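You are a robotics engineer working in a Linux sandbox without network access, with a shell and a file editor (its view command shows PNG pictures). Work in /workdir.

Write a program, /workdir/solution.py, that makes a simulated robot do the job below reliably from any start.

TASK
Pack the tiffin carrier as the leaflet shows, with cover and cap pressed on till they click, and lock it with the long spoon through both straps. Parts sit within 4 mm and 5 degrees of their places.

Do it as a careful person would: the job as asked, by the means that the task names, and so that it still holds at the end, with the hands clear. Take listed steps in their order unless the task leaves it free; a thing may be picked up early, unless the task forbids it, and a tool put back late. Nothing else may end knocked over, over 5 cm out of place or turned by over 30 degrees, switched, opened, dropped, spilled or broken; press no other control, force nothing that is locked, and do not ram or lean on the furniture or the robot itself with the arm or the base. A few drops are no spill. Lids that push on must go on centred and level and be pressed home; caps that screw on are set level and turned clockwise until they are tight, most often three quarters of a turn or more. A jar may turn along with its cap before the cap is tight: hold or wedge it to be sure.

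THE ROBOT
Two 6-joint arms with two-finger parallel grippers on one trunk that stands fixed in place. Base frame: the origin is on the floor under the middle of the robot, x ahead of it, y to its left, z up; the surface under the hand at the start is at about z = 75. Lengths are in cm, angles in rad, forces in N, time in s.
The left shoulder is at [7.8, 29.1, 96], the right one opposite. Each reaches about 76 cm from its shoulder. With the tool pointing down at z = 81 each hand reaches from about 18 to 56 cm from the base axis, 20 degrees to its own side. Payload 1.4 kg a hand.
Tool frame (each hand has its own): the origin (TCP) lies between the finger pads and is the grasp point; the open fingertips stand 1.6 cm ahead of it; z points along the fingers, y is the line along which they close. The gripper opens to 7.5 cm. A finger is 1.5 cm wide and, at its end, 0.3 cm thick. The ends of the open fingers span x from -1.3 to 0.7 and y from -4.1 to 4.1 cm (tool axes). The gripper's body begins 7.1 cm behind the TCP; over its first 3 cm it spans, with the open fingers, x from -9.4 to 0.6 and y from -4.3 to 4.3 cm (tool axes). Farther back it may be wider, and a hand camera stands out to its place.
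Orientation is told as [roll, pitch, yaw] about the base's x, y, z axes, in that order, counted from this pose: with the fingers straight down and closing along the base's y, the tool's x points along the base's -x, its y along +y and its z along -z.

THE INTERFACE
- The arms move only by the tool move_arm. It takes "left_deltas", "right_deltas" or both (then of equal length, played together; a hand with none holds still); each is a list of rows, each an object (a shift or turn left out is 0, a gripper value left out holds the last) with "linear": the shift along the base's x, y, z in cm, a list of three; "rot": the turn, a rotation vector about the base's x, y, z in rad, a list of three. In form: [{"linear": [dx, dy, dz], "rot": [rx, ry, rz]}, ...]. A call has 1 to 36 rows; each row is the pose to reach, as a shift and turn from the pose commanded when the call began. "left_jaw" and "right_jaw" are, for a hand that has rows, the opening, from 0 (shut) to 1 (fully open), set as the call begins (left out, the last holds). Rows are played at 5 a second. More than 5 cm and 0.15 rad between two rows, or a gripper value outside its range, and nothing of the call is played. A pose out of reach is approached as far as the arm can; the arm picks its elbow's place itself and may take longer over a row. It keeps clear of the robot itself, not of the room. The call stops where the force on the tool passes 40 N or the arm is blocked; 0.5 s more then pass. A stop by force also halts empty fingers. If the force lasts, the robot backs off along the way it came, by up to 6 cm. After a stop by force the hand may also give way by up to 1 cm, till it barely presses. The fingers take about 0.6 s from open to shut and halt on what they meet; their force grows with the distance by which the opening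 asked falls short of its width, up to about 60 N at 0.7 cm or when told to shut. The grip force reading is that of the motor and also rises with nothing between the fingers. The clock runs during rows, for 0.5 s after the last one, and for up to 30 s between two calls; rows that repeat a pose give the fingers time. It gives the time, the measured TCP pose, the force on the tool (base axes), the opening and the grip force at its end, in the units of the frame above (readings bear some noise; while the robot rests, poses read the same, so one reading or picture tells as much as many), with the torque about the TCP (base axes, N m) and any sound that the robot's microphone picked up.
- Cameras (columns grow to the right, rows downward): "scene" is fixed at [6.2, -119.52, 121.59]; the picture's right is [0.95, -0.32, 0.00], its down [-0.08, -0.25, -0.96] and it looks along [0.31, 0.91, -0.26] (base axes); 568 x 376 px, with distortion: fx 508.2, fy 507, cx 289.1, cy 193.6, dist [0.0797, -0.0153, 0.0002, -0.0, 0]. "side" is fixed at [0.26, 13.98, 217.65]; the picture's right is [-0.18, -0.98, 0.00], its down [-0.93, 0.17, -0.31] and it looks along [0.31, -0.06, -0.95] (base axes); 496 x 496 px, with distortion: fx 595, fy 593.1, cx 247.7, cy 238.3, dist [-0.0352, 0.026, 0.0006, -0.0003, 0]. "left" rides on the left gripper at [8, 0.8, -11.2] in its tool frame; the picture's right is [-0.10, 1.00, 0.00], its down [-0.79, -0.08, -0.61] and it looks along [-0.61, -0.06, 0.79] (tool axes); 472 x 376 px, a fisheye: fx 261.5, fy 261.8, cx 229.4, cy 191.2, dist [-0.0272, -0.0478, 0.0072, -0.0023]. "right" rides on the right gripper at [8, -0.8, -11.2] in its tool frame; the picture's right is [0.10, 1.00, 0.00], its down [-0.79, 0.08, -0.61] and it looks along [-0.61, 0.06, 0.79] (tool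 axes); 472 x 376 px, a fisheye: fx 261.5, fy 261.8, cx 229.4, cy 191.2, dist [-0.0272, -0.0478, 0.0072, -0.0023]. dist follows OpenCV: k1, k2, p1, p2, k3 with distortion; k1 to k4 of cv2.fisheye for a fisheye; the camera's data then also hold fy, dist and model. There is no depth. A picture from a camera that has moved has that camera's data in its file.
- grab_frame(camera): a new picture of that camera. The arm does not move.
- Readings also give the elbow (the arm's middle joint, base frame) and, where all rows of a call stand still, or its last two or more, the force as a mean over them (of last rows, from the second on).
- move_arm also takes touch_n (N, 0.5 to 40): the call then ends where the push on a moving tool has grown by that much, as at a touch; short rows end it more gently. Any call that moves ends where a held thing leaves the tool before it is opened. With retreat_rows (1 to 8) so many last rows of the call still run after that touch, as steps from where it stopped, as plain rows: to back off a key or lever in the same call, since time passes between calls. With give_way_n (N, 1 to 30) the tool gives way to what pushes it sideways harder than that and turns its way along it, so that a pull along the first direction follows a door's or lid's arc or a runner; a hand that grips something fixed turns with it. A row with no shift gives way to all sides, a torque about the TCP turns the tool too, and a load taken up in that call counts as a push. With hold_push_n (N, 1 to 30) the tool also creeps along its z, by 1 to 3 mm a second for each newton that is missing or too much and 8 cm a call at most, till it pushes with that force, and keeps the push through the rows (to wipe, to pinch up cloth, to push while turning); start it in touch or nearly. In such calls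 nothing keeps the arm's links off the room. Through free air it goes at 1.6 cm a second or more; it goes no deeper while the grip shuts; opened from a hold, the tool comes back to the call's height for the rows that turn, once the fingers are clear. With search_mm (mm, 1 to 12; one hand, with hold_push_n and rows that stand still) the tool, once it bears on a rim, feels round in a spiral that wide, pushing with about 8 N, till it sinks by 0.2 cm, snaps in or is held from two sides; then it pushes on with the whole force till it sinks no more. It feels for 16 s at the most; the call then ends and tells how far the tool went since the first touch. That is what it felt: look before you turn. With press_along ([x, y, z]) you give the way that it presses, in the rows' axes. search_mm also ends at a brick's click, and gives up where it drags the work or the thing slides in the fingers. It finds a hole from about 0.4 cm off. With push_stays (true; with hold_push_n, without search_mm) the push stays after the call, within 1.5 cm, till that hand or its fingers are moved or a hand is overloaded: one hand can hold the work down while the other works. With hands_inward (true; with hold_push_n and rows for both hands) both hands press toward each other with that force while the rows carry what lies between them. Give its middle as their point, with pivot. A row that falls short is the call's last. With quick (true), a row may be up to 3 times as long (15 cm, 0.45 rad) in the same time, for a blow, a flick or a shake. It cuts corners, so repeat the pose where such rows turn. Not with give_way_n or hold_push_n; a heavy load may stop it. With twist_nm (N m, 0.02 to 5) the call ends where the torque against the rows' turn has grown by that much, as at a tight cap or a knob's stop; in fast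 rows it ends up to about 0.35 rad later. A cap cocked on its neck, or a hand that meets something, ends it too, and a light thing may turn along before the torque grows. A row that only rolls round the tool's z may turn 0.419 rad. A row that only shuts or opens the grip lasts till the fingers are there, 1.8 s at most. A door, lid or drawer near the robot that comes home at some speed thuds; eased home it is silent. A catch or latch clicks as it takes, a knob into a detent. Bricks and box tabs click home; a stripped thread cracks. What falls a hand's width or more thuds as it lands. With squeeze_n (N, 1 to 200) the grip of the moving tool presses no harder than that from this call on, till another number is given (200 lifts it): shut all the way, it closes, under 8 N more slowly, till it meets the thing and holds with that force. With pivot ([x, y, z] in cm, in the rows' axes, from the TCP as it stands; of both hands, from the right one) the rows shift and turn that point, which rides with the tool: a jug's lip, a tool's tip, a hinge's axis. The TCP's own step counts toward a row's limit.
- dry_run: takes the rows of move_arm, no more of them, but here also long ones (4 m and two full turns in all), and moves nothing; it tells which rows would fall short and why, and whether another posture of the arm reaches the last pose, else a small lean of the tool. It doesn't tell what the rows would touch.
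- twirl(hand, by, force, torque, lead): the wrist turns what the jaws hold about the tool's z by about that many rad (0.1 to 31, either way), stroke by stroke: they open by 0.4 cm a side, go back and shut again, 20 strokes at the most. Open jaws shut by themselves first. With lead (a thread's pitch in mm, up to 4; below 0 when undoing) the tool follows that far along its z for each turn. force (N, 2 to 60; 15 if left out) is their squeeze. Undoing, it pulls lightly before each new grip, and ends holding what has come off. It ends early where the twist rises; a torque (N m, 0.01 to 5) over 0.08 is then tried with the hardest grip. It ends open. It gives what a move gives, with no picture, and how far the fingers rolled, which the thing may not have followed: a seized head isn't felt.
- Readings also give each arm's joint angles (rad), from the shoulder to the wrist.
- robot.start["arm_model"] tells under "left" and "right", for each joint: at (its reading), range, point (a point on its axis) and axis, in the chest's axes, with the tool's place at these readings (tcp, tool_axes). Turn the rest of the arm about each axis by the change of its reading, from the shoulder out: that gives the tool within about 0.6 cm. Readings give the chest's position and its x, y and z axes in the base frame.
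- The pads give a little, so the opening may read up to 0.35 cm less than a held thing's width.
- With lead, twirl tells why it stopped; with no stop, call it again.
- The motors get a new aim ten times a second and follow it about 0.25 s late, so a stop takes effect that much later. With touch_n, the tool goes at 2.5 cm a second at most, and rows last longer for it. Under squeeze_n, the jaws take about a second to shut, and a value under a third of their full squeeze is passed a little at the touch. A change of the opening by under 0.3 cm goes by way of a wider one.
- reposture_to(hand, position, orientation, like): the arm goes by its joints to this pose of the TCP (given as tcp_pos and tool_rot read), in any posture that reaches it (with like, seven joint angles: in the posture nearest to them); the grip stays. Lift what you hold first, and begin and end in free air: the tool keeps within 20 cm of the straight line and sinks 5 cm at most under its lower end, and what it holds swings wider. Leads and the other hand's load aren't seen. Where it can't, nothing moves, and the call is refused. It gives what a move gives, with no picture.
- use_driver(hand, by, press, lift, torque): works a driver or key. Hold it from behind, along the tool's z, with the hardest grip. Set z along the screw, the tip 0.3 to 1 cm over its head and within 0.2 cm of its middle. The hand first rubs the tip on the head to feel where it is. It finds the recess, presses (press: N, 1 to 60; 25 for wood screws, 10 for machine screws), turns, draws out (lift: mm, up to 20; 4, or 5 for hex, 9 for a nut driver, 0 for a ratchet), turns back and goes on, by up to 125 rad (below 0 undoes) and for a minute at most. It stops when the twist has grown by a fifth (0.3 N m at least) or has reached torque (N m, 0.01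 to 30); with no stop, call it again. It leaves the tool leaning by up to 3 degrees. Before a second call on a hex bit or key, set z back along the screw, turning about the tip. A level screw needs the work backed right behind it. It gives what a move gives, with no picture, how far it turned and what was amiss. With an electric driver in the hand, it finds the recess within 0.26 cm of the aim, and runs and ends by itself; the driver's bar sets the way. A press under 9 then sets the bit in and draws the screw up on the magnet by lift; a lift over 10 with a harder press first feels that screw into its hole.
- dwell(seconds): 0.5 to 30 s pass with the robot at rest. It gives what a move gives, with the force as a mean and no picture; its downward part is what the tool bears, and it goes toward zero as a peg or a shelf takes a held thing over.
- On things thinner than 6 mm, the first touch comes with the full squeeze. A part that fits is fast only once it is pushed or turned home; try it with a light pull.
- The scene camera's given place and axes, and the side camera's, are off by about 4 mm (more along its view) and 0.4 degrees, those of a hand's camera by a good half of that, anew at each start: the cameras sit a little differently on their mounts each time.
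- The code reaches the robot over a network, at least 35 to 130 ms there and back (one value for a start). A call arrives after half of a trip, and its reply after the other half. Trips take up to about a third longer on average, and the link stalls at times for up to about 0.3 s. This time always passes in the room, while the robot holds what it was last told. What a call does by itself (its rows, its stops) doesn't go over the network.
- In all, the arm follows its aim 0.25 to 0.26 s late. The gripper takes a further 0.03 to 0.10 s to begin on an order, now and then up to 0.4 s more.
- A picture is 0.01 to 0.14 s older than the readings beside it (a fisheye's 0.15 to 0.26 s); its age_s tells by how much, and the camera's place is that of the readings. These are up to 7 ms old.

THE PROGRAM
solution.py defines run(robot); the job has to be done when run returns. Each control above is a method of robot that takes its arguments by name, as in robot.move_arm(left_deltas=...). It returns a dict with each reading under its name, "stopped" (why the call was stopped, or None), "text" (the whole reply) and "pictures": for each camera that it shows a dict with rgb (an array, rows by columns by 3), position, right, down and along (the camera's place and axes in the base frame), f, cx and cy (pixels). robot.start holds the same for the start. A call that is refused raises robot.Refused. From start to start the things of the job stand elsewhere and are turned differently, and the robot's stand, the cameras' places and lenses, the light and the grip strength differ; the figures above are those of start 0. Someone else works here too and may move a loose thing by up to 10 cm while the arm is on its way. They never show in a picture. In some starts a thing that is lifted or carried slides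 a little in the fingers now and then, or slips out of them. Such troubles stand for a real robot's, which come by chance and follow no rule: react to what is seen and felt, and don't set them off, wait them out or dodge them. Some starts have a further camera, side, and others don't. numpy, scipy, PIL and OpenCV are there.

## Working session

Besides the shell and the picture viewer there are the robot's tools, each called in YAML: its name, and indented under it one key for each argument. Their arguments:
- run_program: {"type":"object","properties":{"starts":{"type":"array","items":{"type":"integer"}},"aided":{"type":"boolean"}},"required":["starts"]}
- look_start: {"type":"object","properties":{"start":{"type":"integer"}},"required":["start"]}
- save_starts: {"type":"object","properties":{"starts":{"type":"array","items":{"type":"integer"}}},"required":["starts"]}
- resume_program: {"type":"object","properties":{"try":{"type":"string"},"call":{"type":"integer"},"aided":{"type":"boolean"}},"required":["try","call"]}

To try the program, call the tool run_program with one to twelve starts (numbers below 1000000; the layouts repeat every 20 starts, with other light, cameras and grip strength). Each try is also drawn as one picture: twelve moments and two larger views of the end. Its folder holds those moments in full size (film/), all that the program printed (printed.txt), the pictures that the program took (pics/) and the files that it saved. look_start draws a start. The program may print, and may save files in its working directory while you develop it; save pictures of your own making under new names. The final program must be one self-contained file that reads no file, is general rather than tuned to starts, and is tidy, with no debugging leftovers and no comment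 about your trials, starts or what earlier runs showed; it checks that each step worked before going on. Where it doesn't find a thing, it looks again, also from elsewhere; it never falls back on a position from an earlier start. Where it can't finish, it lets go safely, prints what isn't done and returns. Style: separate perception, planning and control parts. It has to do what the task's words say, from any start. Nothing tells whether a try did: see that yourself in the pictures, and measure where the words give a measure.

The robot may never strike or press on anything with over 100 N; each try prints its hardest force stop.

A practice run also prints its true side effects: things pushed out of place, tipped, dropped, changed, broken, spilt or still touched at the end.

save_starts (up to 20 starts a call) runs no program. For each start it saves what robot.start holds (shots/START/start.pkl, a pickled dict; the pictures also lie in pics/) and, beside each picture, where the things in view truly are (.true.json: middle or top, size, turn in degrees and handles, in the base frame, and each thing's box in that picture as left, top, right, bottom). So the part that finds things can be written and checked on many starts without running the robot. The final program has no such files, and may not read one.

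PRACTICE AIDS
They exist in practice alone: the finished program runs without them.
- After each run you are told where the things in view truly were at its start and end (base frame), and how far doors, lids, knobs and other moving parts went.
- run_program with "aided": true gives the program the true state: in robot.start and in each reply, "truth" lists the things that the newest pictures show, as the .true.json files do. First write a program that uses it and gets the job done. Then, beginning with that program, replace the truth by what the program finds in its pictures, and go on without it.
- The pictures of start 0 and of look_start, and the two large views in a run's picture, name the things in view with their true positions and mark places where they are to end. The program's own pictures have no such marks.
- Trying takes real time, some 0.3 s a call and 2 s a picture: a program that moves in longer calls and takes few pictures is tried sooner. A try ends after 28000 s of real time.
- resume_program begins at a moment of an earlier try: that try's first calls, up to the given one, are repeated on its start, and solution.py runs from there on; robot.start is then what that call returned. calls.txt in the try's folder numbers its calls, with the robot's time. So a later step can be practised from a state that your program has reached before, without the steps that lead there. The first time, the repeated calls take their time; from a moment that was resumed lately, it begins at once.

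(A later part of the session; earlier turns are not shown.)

```bash
cd /workdir; f(){ sed -n "/$2/,\$p" runs/027_start$1/calls.log | grep -v "^\[ck" | cut -c1-230 | head -$3; }; echo 33; f 33 "== pick pot" 32; echo; echo 34; f 34 "== pick frame" 40; echo; f 34 "== pick spoon" 50
```

```text
33
== pick pot left 1.2 final
222 move l 28 {'left_jaw': 0.7466666666666666} [44.31, 41.34, 84.13] [0.8, -0.5, 0.3] 5.65  
223 look l  pot 0.89/85/6 board1 0.90/36/2
224 move l 9  [44.17, 39.61, 80.77] [0.2, 0.4, 0.2] 5.65  
225 look l  pot 0.89/86/1 board1 0.93/36/1
226 move l 8  [43.99, 39.08, 79.42] [0.6, 1.2, 0.5] 5.65  
227 move l 7  [44.06, 38.84, 78.83] [1.1, 0.3, -0.1] 5.65  
228 move l 4 {'left_jaw': 0.0} [44.07, 38.81, 78.81] [0.4, 0.3, 1.3] 3.46  
229 move l 9  [43.92, 38.68, 81.27] [-0.3, 0.2, -1.2] 3.46  
230 look l  pot 0.87/64/1 board1 0.87/40/2
   held [ 0.01 -0.06 -0.07  0.01  0.   -0.  ]
231 dry ['left_deltas'] left hand would fall short: row 15 (row 15: joint 6 at its end (1 is at the shoulder); short by 1.8 cm and 3.334 rad; another post
232 dry ['left_deltas'] left hand would fall short: row 14 (row 14: joint 6 at its end (1 is at the shoulder); short by 1.9 cm and 3.264 rad; another post
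233 dry ['left_deltas'] left hand would fall short: row 13 (row 13: joint 6 at its end (1 is at the shoulder); short by 1.6 cm and 3.281 rad; another post
234 dry ['left_deltas'] left hand would fall short: row 13 (row 13: joint 6 at its end (1 is at the shoulder); short by 1.8 cm and 3.246 rad; another post
!! TROUBLE no clear way for the left hand
235 move l 4 {'left_jaw': 0.0} [43.95, 38.68, 81.29] [-0.2, -0.1, -1.1] 3.46  
236 move r 4 {'right_jaw': 0.2} [24.2, -45.55, 103.61] [-0.3, 0.1, -0.3] 1.55  
237 dry ['left_deltas'] left hand would fall short: row 13 (row 13: joint 6 at its end (1 is at the shoulder); short by 1.5 cm and 3.194 rad; another post
238 dry ['left_deltas'] left hand would fall short: row 13 (row 13: joint 6 at its end (1 is at the shoulder); short by 1.6 cm and 3.368 rad; another post
239 dry ['left_deltas'] left hand would fall short: row 14 (row 14: joint 6 at its end (1 is at the shoulder); short by 2.0 cm and 3.229 rad; another post
!! TROUBLE no clear way for the left hand
240 move l 4 {'left_jaw': 0.0} [43.97, 38.7, 81.29] [-0.4, -0.4, -1.0] 3.46  
241 move r 4 {'right_jaw': 0.20666666666666667} [24.2, -45.55, 103.62] [0.1, -0.2, -0.1] 1.55  
!! TROUBLE no clear way for the left hand
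242 move l 4 {'left_jaw': 0.0} [43.99, 38.7, 81.31] [-0.2, 0.2, -0.5] 3.46  
243 move r 4 {'right_jaw': 0.20666666666666667} [24.21, -45.55, 103.62] [0.4, 0.3, -0.3] 1.55  
!! TROUBLE no clear way for the left hand
244 move l 4 {'left_jaw': 0.0} [44.01, 38.7, 81.34] [0.3, 0.6, -0.7] 3.46  
245 move r 4 {'right_jaw': 0.20666666666666667} [24.21, -45.55, 103.62] [-0.3, -0.5, -1.0] 1.55  
!! TROUBLE no clear way for the left hand
246 move l 4 {'left_jaw': 0.0} [44.04, 38.69, 81.38] [-0.3, 1.2, -0.5] 3.46  

34
== pick frame right 4.0 [36.99 -7.09 75.  ]
42 move r 27 {'right_jaw': 0.30666666666666664} [45.87, -12.15, 94.68] [-1.5, -0.6, -0.7] 2.24  
43 look r  frame 0.93/270/2 board1 0.97/84/1 dal 0.81/268/2 bread 0.68/235/2 cover 0.98/94/1 pot 0.97/85/1
44 move r 6  [45.94, -11.87, 93.09] [-0.2, 0.5, 0.3] 2.24  
45 look r  frame 0.90/278/1 board1 0.95/84/1 dal 0.82/268/2 bread 0.69/226/1 cover 0.98/94/0 pot 0.97/85/1
46 move r 6  [45.65, -12.02, 92.79] [-0.7, 0.2, -0.3] 2.24  
47 move r 6  [45.9, -12.0, 92.96] [-1.3, -0.4, 0.5] 2.24  
48 move r 13  [46.05, -12.17, 89.4] [0.6, 0.3, 0.9] 2.24  
49 move r 8  [46.09, -12.15, 88.7] [0.7, -0.5, 0.4] 2.24  
50 move r 4 {'right_jaw': 0.0} [46.07, -12.14, 88.66] [0.0, 0.2, 2.0] 0.28  
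51 move r 7  [45.9, -12.17, 89.66] [-0.5, -0.2, -5.6] 0.28  
52 look r  frame 0.91/262/1 board1 0.94/84/3 dal 0.86/266/1 bread 0.72/214/2 cover 0.98/94/0 pot 0.97/85/1
   held [-0.17 -0.09 -0.18  0.    0.   -0.  ]
54 move r 23  [34.48, -1.3, 90.51] [1.3, 0.9, -4.0] 0.28  
55 look r  frame 0.92/263/2 board1 0.92/73/1 dal 0.92/271/4 bread 0.89/255/1 cover 0.96/53/0 pot 0.97/85/1
56 move r 8  [34.44, -1.3, 89.62] [-0.7, 0.1, 1.1] 0.28  
57 move r 8  [34.56, -1.44, 89.53] [-1.2, -0.2, 7.1] 0.28  
58 move r 4 {'right_jaw': 0.17066666666666666} [34.61, -1.88, 88.72] [-0.2, 1.1, -0.1] 1.29  
59 move r 12  [34.75, -2.07, 94.94] [-0.6, -0.4, -0.8] 1.29  
60 look r  frame* 0.92/270/9 board1 0.93/76/1 board2 0.91/20/0 dal 0.86/272/8 rice 0.13/31/0 bread 0.84/289/1 cover 0.98/82/1 pot 0.97/85/0
== pick frame right 3.3 [36.96 -7.04 75.  ]
62 move r 12 {'right_jaw': 0.30666666666666664} [38.67, -12.95, 94.73] [0.9, 0.1, 1.0] 2.3  
63 look r  frame 0.93/294/1 board1 0.91/81/1 board2 0.93/28/0 dal 0.89/250/3 rice 0.21/45/2 bread 0.76/186/0 cover 0.98/93/1 pot 0.97/85/0 spoon 0.89/33/0
64 move r 7  [38.79, -12.96, 92.88] [-0.6, -0.1, 0.2] 2.3  
== find rice True [ 37.36 -16.82  75.02]
65 look r  frame 0.92/300/0 board1 0.90/80/1 board2 0.93/27/0 dal 0.87/234/2 rice** 0.93/152/1 bread 0.75/168/0 cover 0.98/93/0 pot 0.97/85/0 spoon 0.87/27/0
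66 move r 6  [38.81, -12.89, 92.74] [-0.5, -0.3, 1.3] 2.3  
67 move r 6  [38.83, -12.86, 92.73] [-0.4, -0.2, 0.4] 2.3  
68 move r 12  [38.85, -12.61, 89.51] [0.8, -0.3, 0.6] 2.3  
69 move r 8  [38.54, -12.2, 88.55] [-0.5, -0.1, 0.4] 2.3  
70 move r 4 {'right_jaw': 0.0} [38.65, -12.18, 88.56] [0.1, 0.2, 2.4] 0.28  
71 move r 7  [38.6, -12.18, 89.73] [0.9, 0.3, -4.8] 0.28  
72 look r  frame 0.92/263/2 board1 0.94/71/1 board2 0.90/28/3 dal 0.91/206/1 rice 0.90/173/2 bread 0.75/149/0 cover 0.98/93/0 pot 0.91/27/0
   held [-0.06  0.05  0.02  0.    0.   -0.  ]
!! TROUBLE no clear way for the right hand
73 move r 4 {'right_jaw': 0.0} [38.61, -12.17, 89.75] [1.0, -0.3, -5.6] 0.28  
74 move l 4 {'left_jaw': 1.0} [24.13, 46.39, 103.16] [0.3, -0.3, 0.1] 7.5  
!! TROUBLE no clear way for the right hand
75 move r 4 {'right_jaw': 0.0} [38.7, -12.14, 89.81] [0.6, -0.4, -4.3] 0.28  
76 move l 4 {'left_jaw': 1.0} [24.13, 46.39, 103.16] [-0.7, -1.1, 1.4] 7.5  

== pick spoon right 0.4 final
366 move r 28 {'right_jaw': 0.6693333333333332} [49.95, -48.22, 83.84] [0.4, -0.7, 1.1] 5.01  
367 look r  spoon 0.90/58/1 board2 0.95/47/2
368 move r 8  [49.81, -48.14, 79.88] [-0.4, 0.4, 0.1] 5.01  
369 look r  spoon 0.88/62/0 board2 0.95/41/1
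370 move r 6  [50.03, -48.29, 79.82] [-0.1, 0.8, 1.1] 5.01  
371 move r 6  [49.97, -48.28, 78.88] [-0.6, -0.3, 0.4] 5.01  
372 move r 8  [50.09, -48.33, 77.6] [0.6, 2.0, 3.5] 5.01  
373 move r 4 {'right_jaw': 0.0} [50.08, -48.33, 77.59] [-0.7, 0.2, 0.8] 2.91  
374 move r 9  [50.19, -48.39, 80.02] [-1.4, -0.3, -1.5] 2.91  
375 look r  spoon 0.96/51/2 board2 0.95/42/1
   held [-0.02  0.02  0.17 -0.02 -0.02  0.  ]
376 dry ['right_deltas'] right hand would fall short: row 15 (row 15: joint 4 at its end (1 is at the shoulder); short by 2.9 cm and 3.595 rad; another pos
377 dry ['right_deltas'] right hand would fall short: row 15 (row 15: joint 4 at its end (1 is at the shoulder); short by 2.9 cm and 3.526 rad; another pos
!! TROUBLE no clear way for the right hand
378 move r 4 {'right_jaw': 0.0} [50.21, -48.41, 80.05] [-0.1, 0.8, -1.1] 2.91  
379 move l 4 {'left_jaw': 0.5826666666666667} [23.89, 45.23, 103.44] [-0.2, 0.5, -0.7] 4.37  
!! TROUBLE no clear way for the right hand
380 move r 4 {'right_jaw': 0.0} [50.23, -48.43, 80.08] [0.5, 0.1, -0.7] 2.91  
381 move l 4 {'left_jaw': 0.5826666666666667} [23.9, 45.25, 103.44] [0.0, 0.7, -0.8] 4.37  
!! TROUBLE no clear way for the right hand
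382 move r 4 {'right_jaw': 0.0} [50.25, -48.45, 80.12] [0.7, -0.1, -0.3] 2.91  
383 move l 4 {'left_jaw': 0.5826666666666667} [23.9, 45.25, 103.44] [0.7, 0.1, 0.2] 4.37  
!! TROUBLE no clear way for the right hand
384 move r 4 {'right_jaw': 0.0} [50.27, -48.47, 80.15] [0.6, 0.1, -1.7] 2.91  
385 move l 4 {'left_jaw': 0.5826666666666667} [23.9, 45.25, 103.44] [0.1, 0.2, -0.4] 4.37  
!! TROUBLE no clear way for the right hand
386 move r 4 {'right_jaw': 0.0} [50.29, -48.48, 80.18] [0.8, 0.3, -0.7] 2.91  
387 move l 4 {'left_jaw': 0.5826666666666667} [23.9, 45.25, 103.44] [1.2, 0.0, -0.1] 4.37  
!! TROUBLE no clear way for the right hand
388 move r 4 {'right_jaw': 0.0} [50.31, -48.52, 80.2] [0.7, -0.4, -1.0] 2.91  
389 move l 4 {'left_jaw': 0.5826666666666667} [23.89, 45.25, 103.45] [-0.1, 0.6, 0.2] 4.37  
!! TROUBLE no clear way for the right hand
390 move r 4 {'right_jaw': 0.0} [50.33, -48.53, 80.22] [-0.7, 0.0, -0.6] 2.91  
391 move l 4 {'left_jaw': 0.5826666666666667} [23.89, 45.25, 103.45] [0.7, -0.5, -0.1] 4.37  
!! TROUBLE no clear way for the right hand
392 move r 4 {'right_jaw': 0.0} [50.34, -48.55, 80.25] [1.2, 0.6, -0.7] 2.91  
393 move l 4 {'left_jaw': 0.5826666666666667} [23.89, 45.25, 103.45] [0.7, 0.5, 0.5] 4.37  
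!! TROUBLE no clear way for the right hand
394 move r 4 {'right_jaw': 0.0} [50.42, -48.44, 80.33] [2.0, -0.8, -1.5] 2.91  
395 move l 4 {'left_jaw': 0.5826666666666667} [23.89, 45.25, 103.45] [0.1, -0.1, 0.9] 4.37  
!! TROUBLE no clear way for the right hand
396 move r 4 {'right_jaw': 0.0} [50.37, -48.52, 80.32] [0.7, 0.2, -0.1] 2.91  
397 move l 4 {'left_jaw': 0.5826666666666667} [23.89, 45.25, 103.45] [0.0, 0.4, -0.1] 4.37  
!! TROUBLE no clear way for the right hand
398 move r 4 {'right_jaw': 0.0} [50.37, -48.53, 80.34] [1.5, 0.1, 0.8] 2.91  
399 move l 4 {'left_jaw': 0.5826666666666667} [23.88, 45.25, 103.45] [-0.1, 0.3, -0.1] 4.37  
!! TROUBLE no clear way for the right hand
400 move r 4 {'right_jaw': 0.0} [50.38, -48.54, 80.36] [0.2, -0.2, -1.1] 2.91  
401 move l 4 {'left_jaw': 0.5826666666666667} [23.88, 45.25, 103.45] [0.6, 0.6, 0.7] 4.37  
```

```bash
cd /workdir && f(){ sed -n "/$2/,\$p" runs/027_start$1/calls.log | grep -v "^\[ck" | cut -c1-200 | head -$3; }; echo 27; f 27 "== pick spoon" 42; echo; echo 25; f 25 "== pick cap" 34; echo 30;  f 30 "== pick cap" 75
```

```text
27
== pick spoon right 0.5 final
314 move r 28 {'right_jaw': 0.6693333333333332} [49.25, -48.51, 84.28] [0.0, -0.1, 0.3] 5.01  
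315 look r  spoon 0.89/58/1 board2 0.94/47/4
316 move r 8  [49.31, -48.58, 80.28] [-0.2, 0.3, 1.3] 5.01  
317 look r  spoon 0.85/62/0 board2 0.95/42/2
318 move r 6  [49.26, -48.53, 79.8] [-1.4, 0.5, 0.0] 5.01  
319 move r 6  [49.28, -48.43, 79.96] [-1.5, 0.8, 2.1] 5.01  
320 move r 6  [49.28, -48.5, 80.04] [-1.7, 0.1, 0.2] 5.01  
321 move r 6  [49.38, -48.59, 79.07] [-1.1, 0.2, 0.6] 5.01  
322 move r 8  [49.34, -48.53, 77.79] [-0.3, -0.1, 1.6] 5.01  
323 move r 4 {'right_jaw': 0.0} [49.23, -48.48, 77.74] [-1.0, 0.2, 2.2] 2.91  
324 move r 9  [49.14, -48.31, 80.04] [-0.2, 0.3, 0.8] 0.0 [-0.37  0.83  1.36  0.81  1.9   1.26] ['stopped in row 9 (right hand): the held thing left the tool; the commanded pose is now the measured on
!! TROUBLE stopped in row 9 (right hand): the held thing left the tool; the commanded pose is now the measured one
325 repo r 0 {'hand': 'right', 'position': [49.14, -48.31, 80.04], 'orientation': [0.031, -0.356, -1.656], 'like': [-0.37, 0.827, 0.0, 1.363, 0.813, 1.902, 1.257]} [49.15, -48.29, 80.04] [0.6, -0.3, -
326 move r 4 {'right_jaw': 0.0} [49.15, -48.29, 80.04] [0.8, -0.1, 0.4] 0.0  
327 move l 4 {'left_jaw': 0.6786666666666666} [24.37, 45.0, 103.14] [-0.5, 0.6, 0.4] 5.09  
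328 move r 4 {'right_jaw': 0.2} [49.15, -48.27, 80.04] [-0.9, -0.2, 0.8] 1.5  
329 move r 7  [49.05, -48.23, 81.2] [0.6, -0.5, -0.6] 1.5  
331 move r 22  [49.59, -40.29, 90.63] [0.2, 0.3, 0.8] 1.5  
334 move r 15  [49.0, -40.57, 90.38] [0.6, -0.5, -0.2] 1.5  
== find spoon True [ 49.63 -41.14  77.15]
== pick spoon right 1.0 final
337 move r 18 {'right_jaw': 0.6693333333333332} [49.04, -44.69, 87.01] [1.9, -1.2, 0.3] 4.99  
338 move r 18 {'right_jaw': 0.6693333333333332} [49.01, -48.46, 84.29] [-2.0, 0.1, -0.3] 4.99  
339 look r  spoon 0.86/59/0 board2 0.94/50/2
340 move r 9  [48.99, -48.52, 80.22] [0.6, -0.5, -0.1] 4.99  
341 look r  spoon 0.89/62/1 board2 0.95/42/3
342 move r 7  [48.96, -48.57, 78.97] [-1.3, -0.4, 1.2] 4.99  
343 move r 8  [48.94, -48.57, 77.79] [0.8, 0.0, 1.9] 4.99  
344 move r 4 {'right_jaw': 0.0} [48.92, -48.58, 77.79] [-0.1, 0.7, 2.6] 2.91  
345 move r 9  [48.82, -48.5, 79.99] [0.6, 0.3, -0.6] 2.91  
346 look r  spoon 0.91/53/0 board2 0.96/44/1
   held [-0.06  0.05  0.24 -0.01 -0.01 -0.  ]
347 dry ['right_deltas'] right hand would fall short: row 16 (row 16: joint 4 at its end (1 is at the shoulder); short by 4.3 cm and 4.119 rad; another pos
348 dry ['right_deltas'] right hand would fall short: row 15 (row 15: joint 4 at its end (1 is at the shoulder); short by 4.5 cm and 4.416 rad; another pos
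349 dry ['right_deltas'] right hand would fall short: row 16 (row 16: joint 4 at its end (1 is at the shoulder); short by 3.3 cm and 3.857 rad; another pos
!! TROUBLE no clear way for the right hand
350 move r 4 {'right_jaw': 0.0} [48.84, -48.52, 80.01] [1.5, -0.6, -0.8] 2.91  
351 move l 4 {'left_jaw': 0.6786666666666666} [24.36, 45.0, 103.14] [0.6, 0.4, -0.6] 5.09  
!! TROUBLE no clear way for the right hand
352 move r 4 {'right_jaw': 0.0} [48.84, -48.53, 80.05] [0.5, -0.1, -0.6] 2.91  
353 move l 4 {'left_jaw': 0.6786666666666666} [24.36, 45.0, 103.14] [0.7, 0.1, 0.3] 5.09  

25
== pick cap left 3.5 final
294 move l 18 {'left_jaw': 0.8266666666666667} [53.96, 17.61, 89.97] [1.4, -0.9, 0.0] 6.15  
295 move l 18 {'left_jaw': 0.8266666666666667} [57.23, 46.34, 83.46] [0.1, -0.6, -0.9] 6.15  
296 look l  cap 0.96/73/2 board2 0.91/22/3
297 move l 9  [57.05, 46.39, 79.0] [0.8, 0.4, 0.2] 6.15  
298 look l  cap 0.94/73/1 board2 0.87/24/3
299 move l 6  [56.67, 46.09, 78.63] [-0.3, -0.8, 1.4] 6.15  
300 move l 6  [57.1, 46.18, 78.91] [-0.3, -0.8, -0.6] 6.15  
301 move l 6  [57.29, 46.12, 78.5] [-0.5, -0.3, 0.9] 6.15  
302 move l 7  [57.09, 46.04, 77.48] [-0.3, -0.7, 0.5] 6.15  
303 move l 4 {'left_jaw': 0.0} [57.22, 46.05, 77.54] [-0.2, 0.9, 2.3] 3.74  
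304 move l 9  [57.35, 46.09, 80.08] [0.4, 0.3, -0.9] 3.74  
305 look l  cap 0.95/47/3 board2 0.91/23/2
   held [ 0.1  -0.06  0.07 -0.03 -0.01  0.01]
307 move l 19  [54.99, 21.83, 89.06] [1.1, 0.3, 0.1] 3.74  
308 move l 19  [36.12, -2.52, 94.24] [1.1, -0.7, -0.3] 3.74  
309 look l  cap 0.95/46/1 bread 0.84/216/4 frame 0.91/92/3 pot 0.93/51/2 board1 0.87/63/4 lid 0.90/109/0 rice 0.62/32/1 spoon 0.95/101/0
       cap [ 0.36 -0.19  5.84  0.75 -0.95  0.04] sd [0.13 0.06 0.06 1.14 1.06 7.15] 
310 move l 11  [36.49, -2.14, 91.64] [-0.1, 0.0, 0.8] 0.0 [ 0.71  0.25  1.93  0.26  1.2  -0.44] ['stopped in row 11 (left hand): the held thing left the tool; the commanded pose is now the measured on
!! TROUBLE stopped in row 11 (left hand): the held thing left the tool; the commanded pose is now the measured one
311 repo l 0 {'hand': 'left', 'position': [36.49, -2.14, 91.64], 'orientation': [0.023, -0.773, -1.298], 'like': [0.714, 0.253, 0.0, 1.934, 0.262, 1.196, -0.438]} [36.49, -2.15, 91.64] [0.5, 0.3, -0.3
312 move l 4 {'left_jaw': 0.0} [36.49, -2.15, 91.64] [0.0, -0.1, 0.0] 0.0  
313 move l 4 {'left_jaw': 0.2} [36.48, -2.15, 91.64] [0.4, -0.7, -0.2] 1.5  
314 move l 9  [36.44, -2.06, 94.11] [-0.3, -0.2, -0.7] 1.5  
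315 move r 4 {'right_jaw': 0.2} [23.94, -45.83, 103.74] [-0.8, 0.2, 1.0] 1.53  
317 move l 27  [24.59, 46.24, 103.42] [0.9, 0.4, -0.1] 1.5  
319 move r 24  [34.52, -4.45, 94.68] [-1.9, -1.8, -0.1] 1.53  
322 move r 17  [34.38, -1.84, 94.96] [-1.6, -1.8, -0.5] 1.53  
== find cap False 
325 move r 19  [35.98, -4.25, 94.81] [1.6, 0.7, -0.1] 1.53  
326 move r 19  [37.44, -6.34, 94.87] [-0.7, -0.2, -1.5] 1.53  
== find cap False 
329 move r 26  [23.98, -45.51, 103.24] [1.1, -0.6, 1.5] 1.53  
331 move l 31  [33.82, -3.7, 94.97] [-0.5, 0.2, 0.6] 1.5  
30
== pick cap left 2.0 final
301 move r 21  [23.98, -46.67, 103.49] [0.9, -0.1, 1.1] 4.38  
303 move l 19 {'left_jaw': 0.8266666666666667} [43.67, 37.01, 91.86] [-1.5, -0.4, 0.7] 6.17  
304 move l 19 {'left_jaw': 0.8266666666666667} [54.42, 19.35, 83.31] [-1.9, 0.8, -0.6] 6.17  
305 look l  cap 0.94/73/0 board1 0.95/43/1
306 move l 9  [54.51, 19.3, 78.92] [-0.4, -0.6, 0.0] 6.17  
307 look l  cap 0.92/73/1 board1 0.95/37/0
308 move l 6  [54.21, 19.43, 78.74] [0.1, -0.2, -0.7] 6.17  
309 move l 6  [54.34, 19.41, 78.66] [-1.1, 0.8, 0.0] 6.17  
310 move l 5  [54.49, 19.29, 78.28] [0.2, 0.0, -0.5] 6.17  
311 move l 7  [54.33, 19.29, 77.38] [0.2, -0.7, 0.2] 6.17  
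312 move l 4 {'left_jaw': 0.0} [54.34, 19.29, 77.35] [-0.6, 0.4, 2.4] 3.95  
313 move l 9  [54.32, 19.29, 79.78] [-0.3, 0.8, -1.1] 3.95  
314 look l  cap 0.94/52/1 board1 0.92/31/1
   held [ 0.12  0.03 -0.02  0.01  0.01 -0.01]
316 move l 30  [41.04, -11.65, 93.22] [-0.5, 1.5, 0.1] 3.95  
317 look l  cap 0.92/52/0 bread 0.83/210/1 frame 0.90/61/2 pot 0.93/65/2 board2 0.79/43/1 lid 0.88/204/0 rice 0.78/46/0
       cap [ 0.1   0.02  5.86  0.85  0.51 -0.04] sd [0.08 0.08 0.06 1.14 1.1  8.77] 
318 move l 14  [41.34, -11.57, 91.24] [0.6, -1.2, 0.0] 3.95  
319 look l  cap 0.94/52/1 bread 0.83/158/1 frame 0.91/80/3 pot 0.91/50/1 board1 0.80/20/3 board2 0.78/37/1 lid 0.80/209/0 dal 0.55/29/0 rice 0.79/57/0
       cap [ 0.24  0.07  3.85  0.37 -1.33  0.13] sd [0.07 0.07 0.05 0.94 0.86 8.76] 
320 move l 12  [41.47, -11.32, 88.5] [-0.5, 0.2, 1.0] 3.95  
321 look l  cap 0.71/30/0 bread 0.84/157/1 frame 0.90/130/1 board1 0.86/24/2 board2 0.76/40/1 lid 0.91/205/1 dal 0.63/46/1 rice 0.85/110/1
       cap [ 0.02  0.2   1.17  0.26 -0.16  0.53] sd [0.06 0.06 0.05 0.89 0.8  8.76] 
322 move l 6  [41.24, -11.14, 88.28] [1.3, -0.3, 0.6] 3.95  
323 move l 6  [41.12, -11.11, 88.4] [-1.1, 0.0, -0.2] 3.95  
324 move l 6  [41.36, -11.32, 88.22] [-0.2, 0.6, 0.6] 3.95  
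325 move l 6  [41.27, -11.34, 88.52] [0.0, 0.5, -0.7] 3.95  
326 look l  cap 0.82/29/0 bread 0.82/154/1 frame 0.89/130/1 board1 0.85/24/3 board2 0.76/40/1 lid 0.86/201/0 dal 0.65/46/4 rice 0.86/110/1
       cap [ 0.05  0.05  1.16  0.03 -1.11  0.  ] sd [0.06 0.06 0.05 0.87 0.76 8.76] 
327 move l 6  [41.27, -11.26, 88.41] [-0.6, 0.0, -0.2] 3.95  
328 move l 6  [41.23, -11.43, 88.38] [-0.9, 1.2, -0.4] 3.95  
329 move l 6  [41.2, -11.36, 88.32] [-0.2, 0.6, 0.0] 3.95  
330 look l  cap 0.91/24/0 bread 0.84/168/2 frame 0.88/134/1 board1 0.83/23/3 board2 0.77/39/1 lid 0.87/197/0 dal 0.67/48/4 rice 0.87/110/2
       cap [-0.    0.04  0.94  0.24  0.06 -2.15] sd [0.06 0.05 0.05 0.85 0.73 8.76] 
331 move l 6  [41.23, -11.22, 88.24] [0.3, -0.5, 0.1] 3.95  
332 move l 6  [41.15, -11.36, 88.49] [-1.0, 1.1, -1.2] 3.95  
333 look l  cap* 0.90/30/2 bread 0.80/160/2 frame 0.90/134/2 board1 0.87/23/2 board2 0.80/40/1 lid 0.87/201/1 dal 0.65/46/4 rice 0.85/111/1
       cap [-0.56 -0.77  1.41  4.43  1.49 -4.18] sd [ 0.23  0.26  0.17  2.32  1.89 21.3 ] 
334 move l 18  [42.05, -12.08, 88.04] [-1.3, 1.3, 1.9] 3.95  
335 look l  cap 0.86/32/1 bread 0.83/160/1 frame 0.91/117/2 board1 0.80/22/1 board2 0.76/39/0 lid 0.87/197/0 dal 0.62/41/1 rice 0.85/98/1
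       cap [ 0.06 -0.04  1.06  2.51 -0.33 -0.57] sd [ 0.17  0.2   0.13  1.76  1.5  21.32] 
336 move l 9  [42.13, -12.01, 88.13] [-1.9, 2.8, 0.2] 3.95  
337 look l  cap 0.86/35/0 bread 0.83/155/1 frame 0.92/123/3 board1 0.83/23/0 board2 0.80/40/0 lid 0.88/204/0 dal 0.62/42/2 rice 0.83/97/1
       cap [ 0.05  0.09  1.1   0.82 -0.37  0.24] sd [ 0.14  0.16  0.1   1.4   1.25 21.32] 
338 move l 6  [42.29, -12.04, 88.23] [-0.7, 1.4, 0.1] 3.95  
339 move l 6  [42.19, -12.02, 88.23] [0.0, -0.3, -0.2] 3.95  
340 look l  cap 0.82/35/1 bread 0.82/154/1 frame 0.92/123/1 board1 0.92/23/0 board2 0.78/42/0 lid 0.88/208/0 dal 0.64/40/2 rice 0.83/96/1
       cap [ 0.    0.08  1.17  0.46 -0.27 -0.24] sd [ 0.12  0.14  0.09  1.22  1.11 21.32] 
341 move l 6  [42.15, -11.89, 88.14] [-0.4, 0.9, 0.0] 3.95  
342 move l 6  [42.26, -12.12, 88.23] [0.6, -0.5, -0.4] 3.95  
343 move l 6  [42.18, -12.02, 88.21] [-1.5, 1.4, -0.8] 3.95  
344 look l  cap* 0.86/36/0 bread 0.85/153/0 frame 0.93/124/2 board1 0.88/23/0 board2 0.76/42/0 lid 0.90/208/0 dal 0.63/41/2 rice 0.82/97/1
       cap [-0.06  0.05  1.13  2.39 -1.98 -0.3 ] sd [ 0.15  0.17  0.12  1.81  1.68 22.21] 
345 move l 6  [42.3, -12.06, 88.28] [0.1, 0.0, 0.2] 3.95  
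346 move l 6  [42.17, -12.17, 88.22] [-1.7, 1.8, -0.6] 3.95  
347 move l 6  [42.3, -12.08, 88.23] [-0.2, -1.2, 0.3] 3.95  
348 move l 6  [42.19, -11.95, 88.16] [-0.7, 0.3, -0.4] 3.95  
349 move l 6  [42.25, -12.07, 88.24] [0.1, 0.1, -0.1] 3.95  
350 move l 6  [42.19, -12.05, 88.21] [0.0, -1.1, 0.1] 3.95  
351 look l  cap* 0.88/31/1 bread 0.83/162/2 frame 0.93/125/1 board1 0.87/23/0 board2 0.79/40/0 lid 0.88/207/1 dal 0.62/42/2 rice 0.83/95/0
       cap [ 0.46  0.71  0.85 -5.26 -1.96  3.  ] sd [ 0.22  0.26  0.14  1.84  1.84 29.84] 
352 move l 29  [41.97, -12.1, 88.01] [2.2, -1.2, 1.3] 3.95  
353 look l  cap 0.89/25/0 bread 0.85/154/2 frame 0.92/117/4 board1 0.85/22/1 board2 0.78/40/0 lid 0.87/190/1 dal 0.63/36/1 rice 0.85/99/1
       cap [ 0.53  0.84  0.75  3.   -2.42  0.41] sd [ 0.19  0.22  0.12  1.7   1.51 29.86] 
354 move l 8  [40.7, -11.38, 88.19] [1.3, -0.7, -0.2] 3.95  
355 look l  bread 0.80/159/2 frame 0.90/142/1 board1 0.84/25/2 board2 0.78/38/1 lid 0.89/197/0 dal 0.64/55/3 rice 0.85/109/2
!! TROUBLE the cap is not seen in the hand
356 move l 4 {'left_jaw': 0.0} [40.69, -11.39, 88.2] [1.4, -0.9, 0.2] 3.95  
357 move l 22  [40.62, -11.49, 93.04] [-1.3, 1.1, 0.0] 3.95  
358 move r 4 {'right_jaw': 0.584} [23.75, -46.61, 103.48] [0.0, 0.5, 0.5] 4.38  
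359 look l  cap 0.93/53/2 bread 0.82/181/1 frame 0.88/67/1 pot 0.92/62/2 board1 0.85/21/0 board2 0.80/40/1 lid 0.87/206/0 dal 0.54/25/0 rice 0.76/50/0
       cap [ 0.01 -0.45  5.56 -2.41 -0.84  0.  ] sd [ 0.09  0.08  0.06  1.04  0.91 29.86] 
360 move l 14  [40.96, -11.47, 90.63] [1.1, -0.3, 0.1] 3.95  
361 look l  cap 0.91/53/1 bread 0.83/145/1 frame 0.91/100/1 pot 0.93/44/1 board1 0.86/23/1 board2 0.83/37/0 lid 0.87/209/0 dal 0.60/37/1 rice 0.85/92/0
```

```bash
cd /workdir; ls; wc -l src/*; cat tmp/build.sh tmp/devsol.sh; cat tmp/harness.py; ls runs
```

```text
pics
runs
shots
solution.py
src
start0
tmp
   112 src/a_geometry.py
   168 src/b_shapes.py
   199 src/c_models.py
   204 src/d_fit.py
    95 src/e_kinematics.py
   261 src/f_world.py
   206 src/g_find.py
   104 src/h_grips.py
   344 src/i_plan.py
   136 src/k_arm.py
   165 src/l_rig.py
   119 src/m_watch.py
   137 src/n_fitting.py
   132 src/o_handling.py
   113 src/p_job.py
  2495 total
#!/bin/bash
cat /workdir/src/*.py > /workdir/solution.py; python3 -m pyflakes /workdir/solution.py 2>/dev/null; wc /workdir/solution.py
#!/bin/bash
# devsol.sh  [RUN CALL]
if [ -z "$1" ]; then
cat > /workdir/solution.py <<F
import sys; sys.path.insert(0,'/workdir/tmp')
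from harness import *
def run(robot):
    job,_=begin(robot); job.run()
F
else
cat > /workdir/solution.py <<F
import sys; sys.path.insert(0,'/workdir/tmp')
from harness import *
def run(robot):
    job,_=begin(robot,('$1',$2)); go_on(job)
F
fi
from dev import *
import dev, traceback
BUDGET=700
class Budget(BaseException): pass
class Spy:
    def __init__(s,robot,base=0):
        s.r=robot; s.n=s.base=base; s.start=robot.start; s.Refused=robot.Refused; s.truth={}; s.log=open('calls.log','a'); s.pics=0; s.things=None
    def __getattr__(s,k):
        f=getattr(s.r,k)
        def g(**kw):
            s.n+=1
            if s.n>s.base+BUDGET: raise Budget()
            r=f(**kw)
            if k=='dry_run':
                if 'short' in r['text']: print(s.n,'dry',list(kw),re.sub(r'(, \d+)+','',r['text'])[:130],file=s.log,flush=True)
                return r
            if r.get('truth'):
                tr=r['truth']; s.things=tr['things'] if isinstance(tr,dict) else tr; s.truth=true_poses(s.things)
            if k=='grab_frame': s.pics+=1
            else:
                h='left' if 'left_deltas' in kw or kw.get('hand')=='left' else 'right'
                snd=[l for l in r['text'].split('\n') if l.strip() and not re.match(r'(time_s|(left|right)_[a-z_ ]*|chest [a-z]*|truth|\w+ joints allow.*of):',l)]+([r['stopped']] if r.get('stopped') else [])
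                print(s.n,k[:4],h[0],len(kw.get(h+'_deltas',[])),{a:b for a,b in kw.items() if 'deltas' not in a and b is not None} or '',r[h+'_tcp_pos'],r[h+'_force'],r[h+'_opening'],np.array(r[h+'_joint angles'])[[0,1,3,4,5,6]] if snd else '',snd or '',file=s.log,flush=True)
            s.last=r
            return r
        return g
    def __reduce__(s): return (dict,())
SPY=None; JOB=None
def log(*a): print(*a,file=SPY.log if SPY else sys.stdout,flush=True)
_fit=World.fit; _obs=Watch.observe
def observe(self,view,names):
    fits={}; tried={}
    def rec(w,v,n):
        f=_fit(w,v,n)
        if f is not None and (n not in fits or agreement(f)>agreement(fits[n])+.08): fits[n]=f; tried[n]=tried.get(n,-1)+1
        return f
    World.fit=rec
    try: q=_obs(self,view,names)
    finally: World.fit=_fit
    W=self.world; s=''
    for n,f in fits.items(): s+=' %s%s %.2f/%d/%.0f'%(n,'*'*tried[n],f.share(),f.count,f.surprise)
    log(SPY.n,'look',view.hand[0],s)
    os.makedirs('dbg',exist_ok=True)
    pickle.dump((view.hand,view.picture.data,{n:(f.relative,f.scan.edges.points,f.hits) for n,f in fits.items()},{n:W.pose(n) for n in list(W.local)+list(HANDS)},W.camera(view.hand),getattr(SPY,'things',None),view.postures),open('dbg/%03d.pkl'%SPY.n,'wb'))
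    return q
Watch.observe=observe
_pi=Picture.__init__
def pinit(self,camera,data): _pi(self,camera,data); self.data=data
Picture.__init__=pinit
def after(cls,meth,fn):
    old=getattr(cls,meth)
    def new(self,*a,**k):
        r=old(self,*a,**k); fn(self,r,*a); return r
    setattr(cls,meth,new)
def before(cls,meth,fn):
    old=getattr(cls,meth)
    def new(self,*a,**k):
        fn(self,*a); return old(self,*a,**k)
    setattr(cls,meth,new)
def state(F,r=None):
    rel,sp=F.world.between(F.base,F.name); k=[1,1,1,100,100,100]
    log('      ',F.name,twist_between(F.seat,rel)*k,'sd',np.sqrt(np.diag(sp))*k,('tip',F.misses(SPOON_TIP*X)) if F.name=='spoon' else '')
after(Fitting,'look',state)
before(Handling,'pick',lambda J,t:log('== pick',t.name,t.hand,'%.1f'%t.cost,'final' if t.final else t.goal[:3,3]))
after(Handling,'pick',lambda J,r,t:(log('   held',twist_between(inverse(t.grip),J.world.local[t.name])),checkpoint(JOB,t=t)))
after(Handling,'seat',lambda J,r,t:log('== seated',t.name,J.world.local[t.name][:3,3],'%.3f'%tilt_of(J.world.local[t.name]),SPY.truth.get(t.name,[np.eye(4)])[0][:3,3]-SPY.truth.get('frame',[np.eye(4)])[0][:3,3]))
after(Handling,'seat',lambda J,r,t:checkpoint(JOB))
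after(Handling,'set_down',lambda J,r,t:checkpoint(JOB))
after(Watch,'discover',lambda J,r:checkpoint(JOB))
before(Handling,'recover',lambda J:checkpoint(JOB))
after(Finder,'find',lambda F,r,n,*a:log('== find',n,r,F.world.pose(n)[:3,3] if r else '') if len(F.world.local)==11 or not r else None)
_ti=Trouble.__init__
def tinit(self,*a): _ti(self,*a); log('!! TROUBLE',*a)
Trouble.__init__=tinit
def checkpoint(job,**extra):
    os.makedirs('ck',exist_ok=True); pickle.dump((job,extra),open('ck/%03d.pkl'%SPY.n,'wb')); log('[ck %d]'%SPY.n)
def begin(robot,resume=None):
    global SPY,JOB
    if resume is None:
        SPY=Spy(robot); JOB=Job(SPY); return JOB,{}
    run,n=resume; SPY=Spy(robot,n)
    job,extra=pickle.load(open('/workdir/runs/%s/ck/%03d.pkl'%(run,n),'rb')); job.rig.robot=SPY
    for a in job.rig.arms.values(): a.robot=SPY
    if not hasattr(job,'hands'):
        job.hands=Handling(job.watch); job.transfer=None; job.planner.__init__(job.world); job.todo=[n for n in ORDER if job.world.parent[n] in (None,)+HANDS]; job.hands.clicked={n for n in PRESSED if n not in job.todo}
    JOB=job
    return job,extra
def go_on(job):
    job.watch.discover=lambda:None
    if len(job.todo)<len(ORDER) or job.world.parent['dal']: job.place_frame=lambda:True
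    job.run()
_gs=lambda self:{k:v for k,v in self.__dict__.items() if k not in ('discover','place_frame')}
Job.__getstate__=_gs; Watch.__getstate__=_gs
def spy(): return SPY
_lg=Job.let_go
def let_go(self): traceback.print_exc(file=SPY.log); _lg(self)
Job.let_go=let_go
_run=Job.run
def run_(self):
    try: _run(self)
    except Budget: print('BUDGET spent',self.todo)
Job.run=run_
002_start1
003_start0
004_start0
005_start0
006_start3
007_start0
007_start5
007_start9
008_start20
009_start0
009_start5
010_start20
010_start21
010_start22
010_start23
010_start24
010_start25
010_start26
010_start27
010_start28
010_start29
010_start30
010_start31
011_start32
011_start33
011_start34
011_start35
011_start36
011_start37
011_start38
011_start39
012_start24
012_start27
012_start31
013_start21
013_start23
014_start23
015_start23
016_start23
017_start23
018_start9
019_start21
019_start23
020_start23
021_start23
022_start0
023_start23
024_start3
025_start20
025_start21
025_start22
025_start24
025_start26
025_start29
026_start0
027_start23
027_start25
027_start27
027_start28
027_start30
027_start31
027_start32
027_start33
027_start34
027_start35
027_start36
027_start37
```

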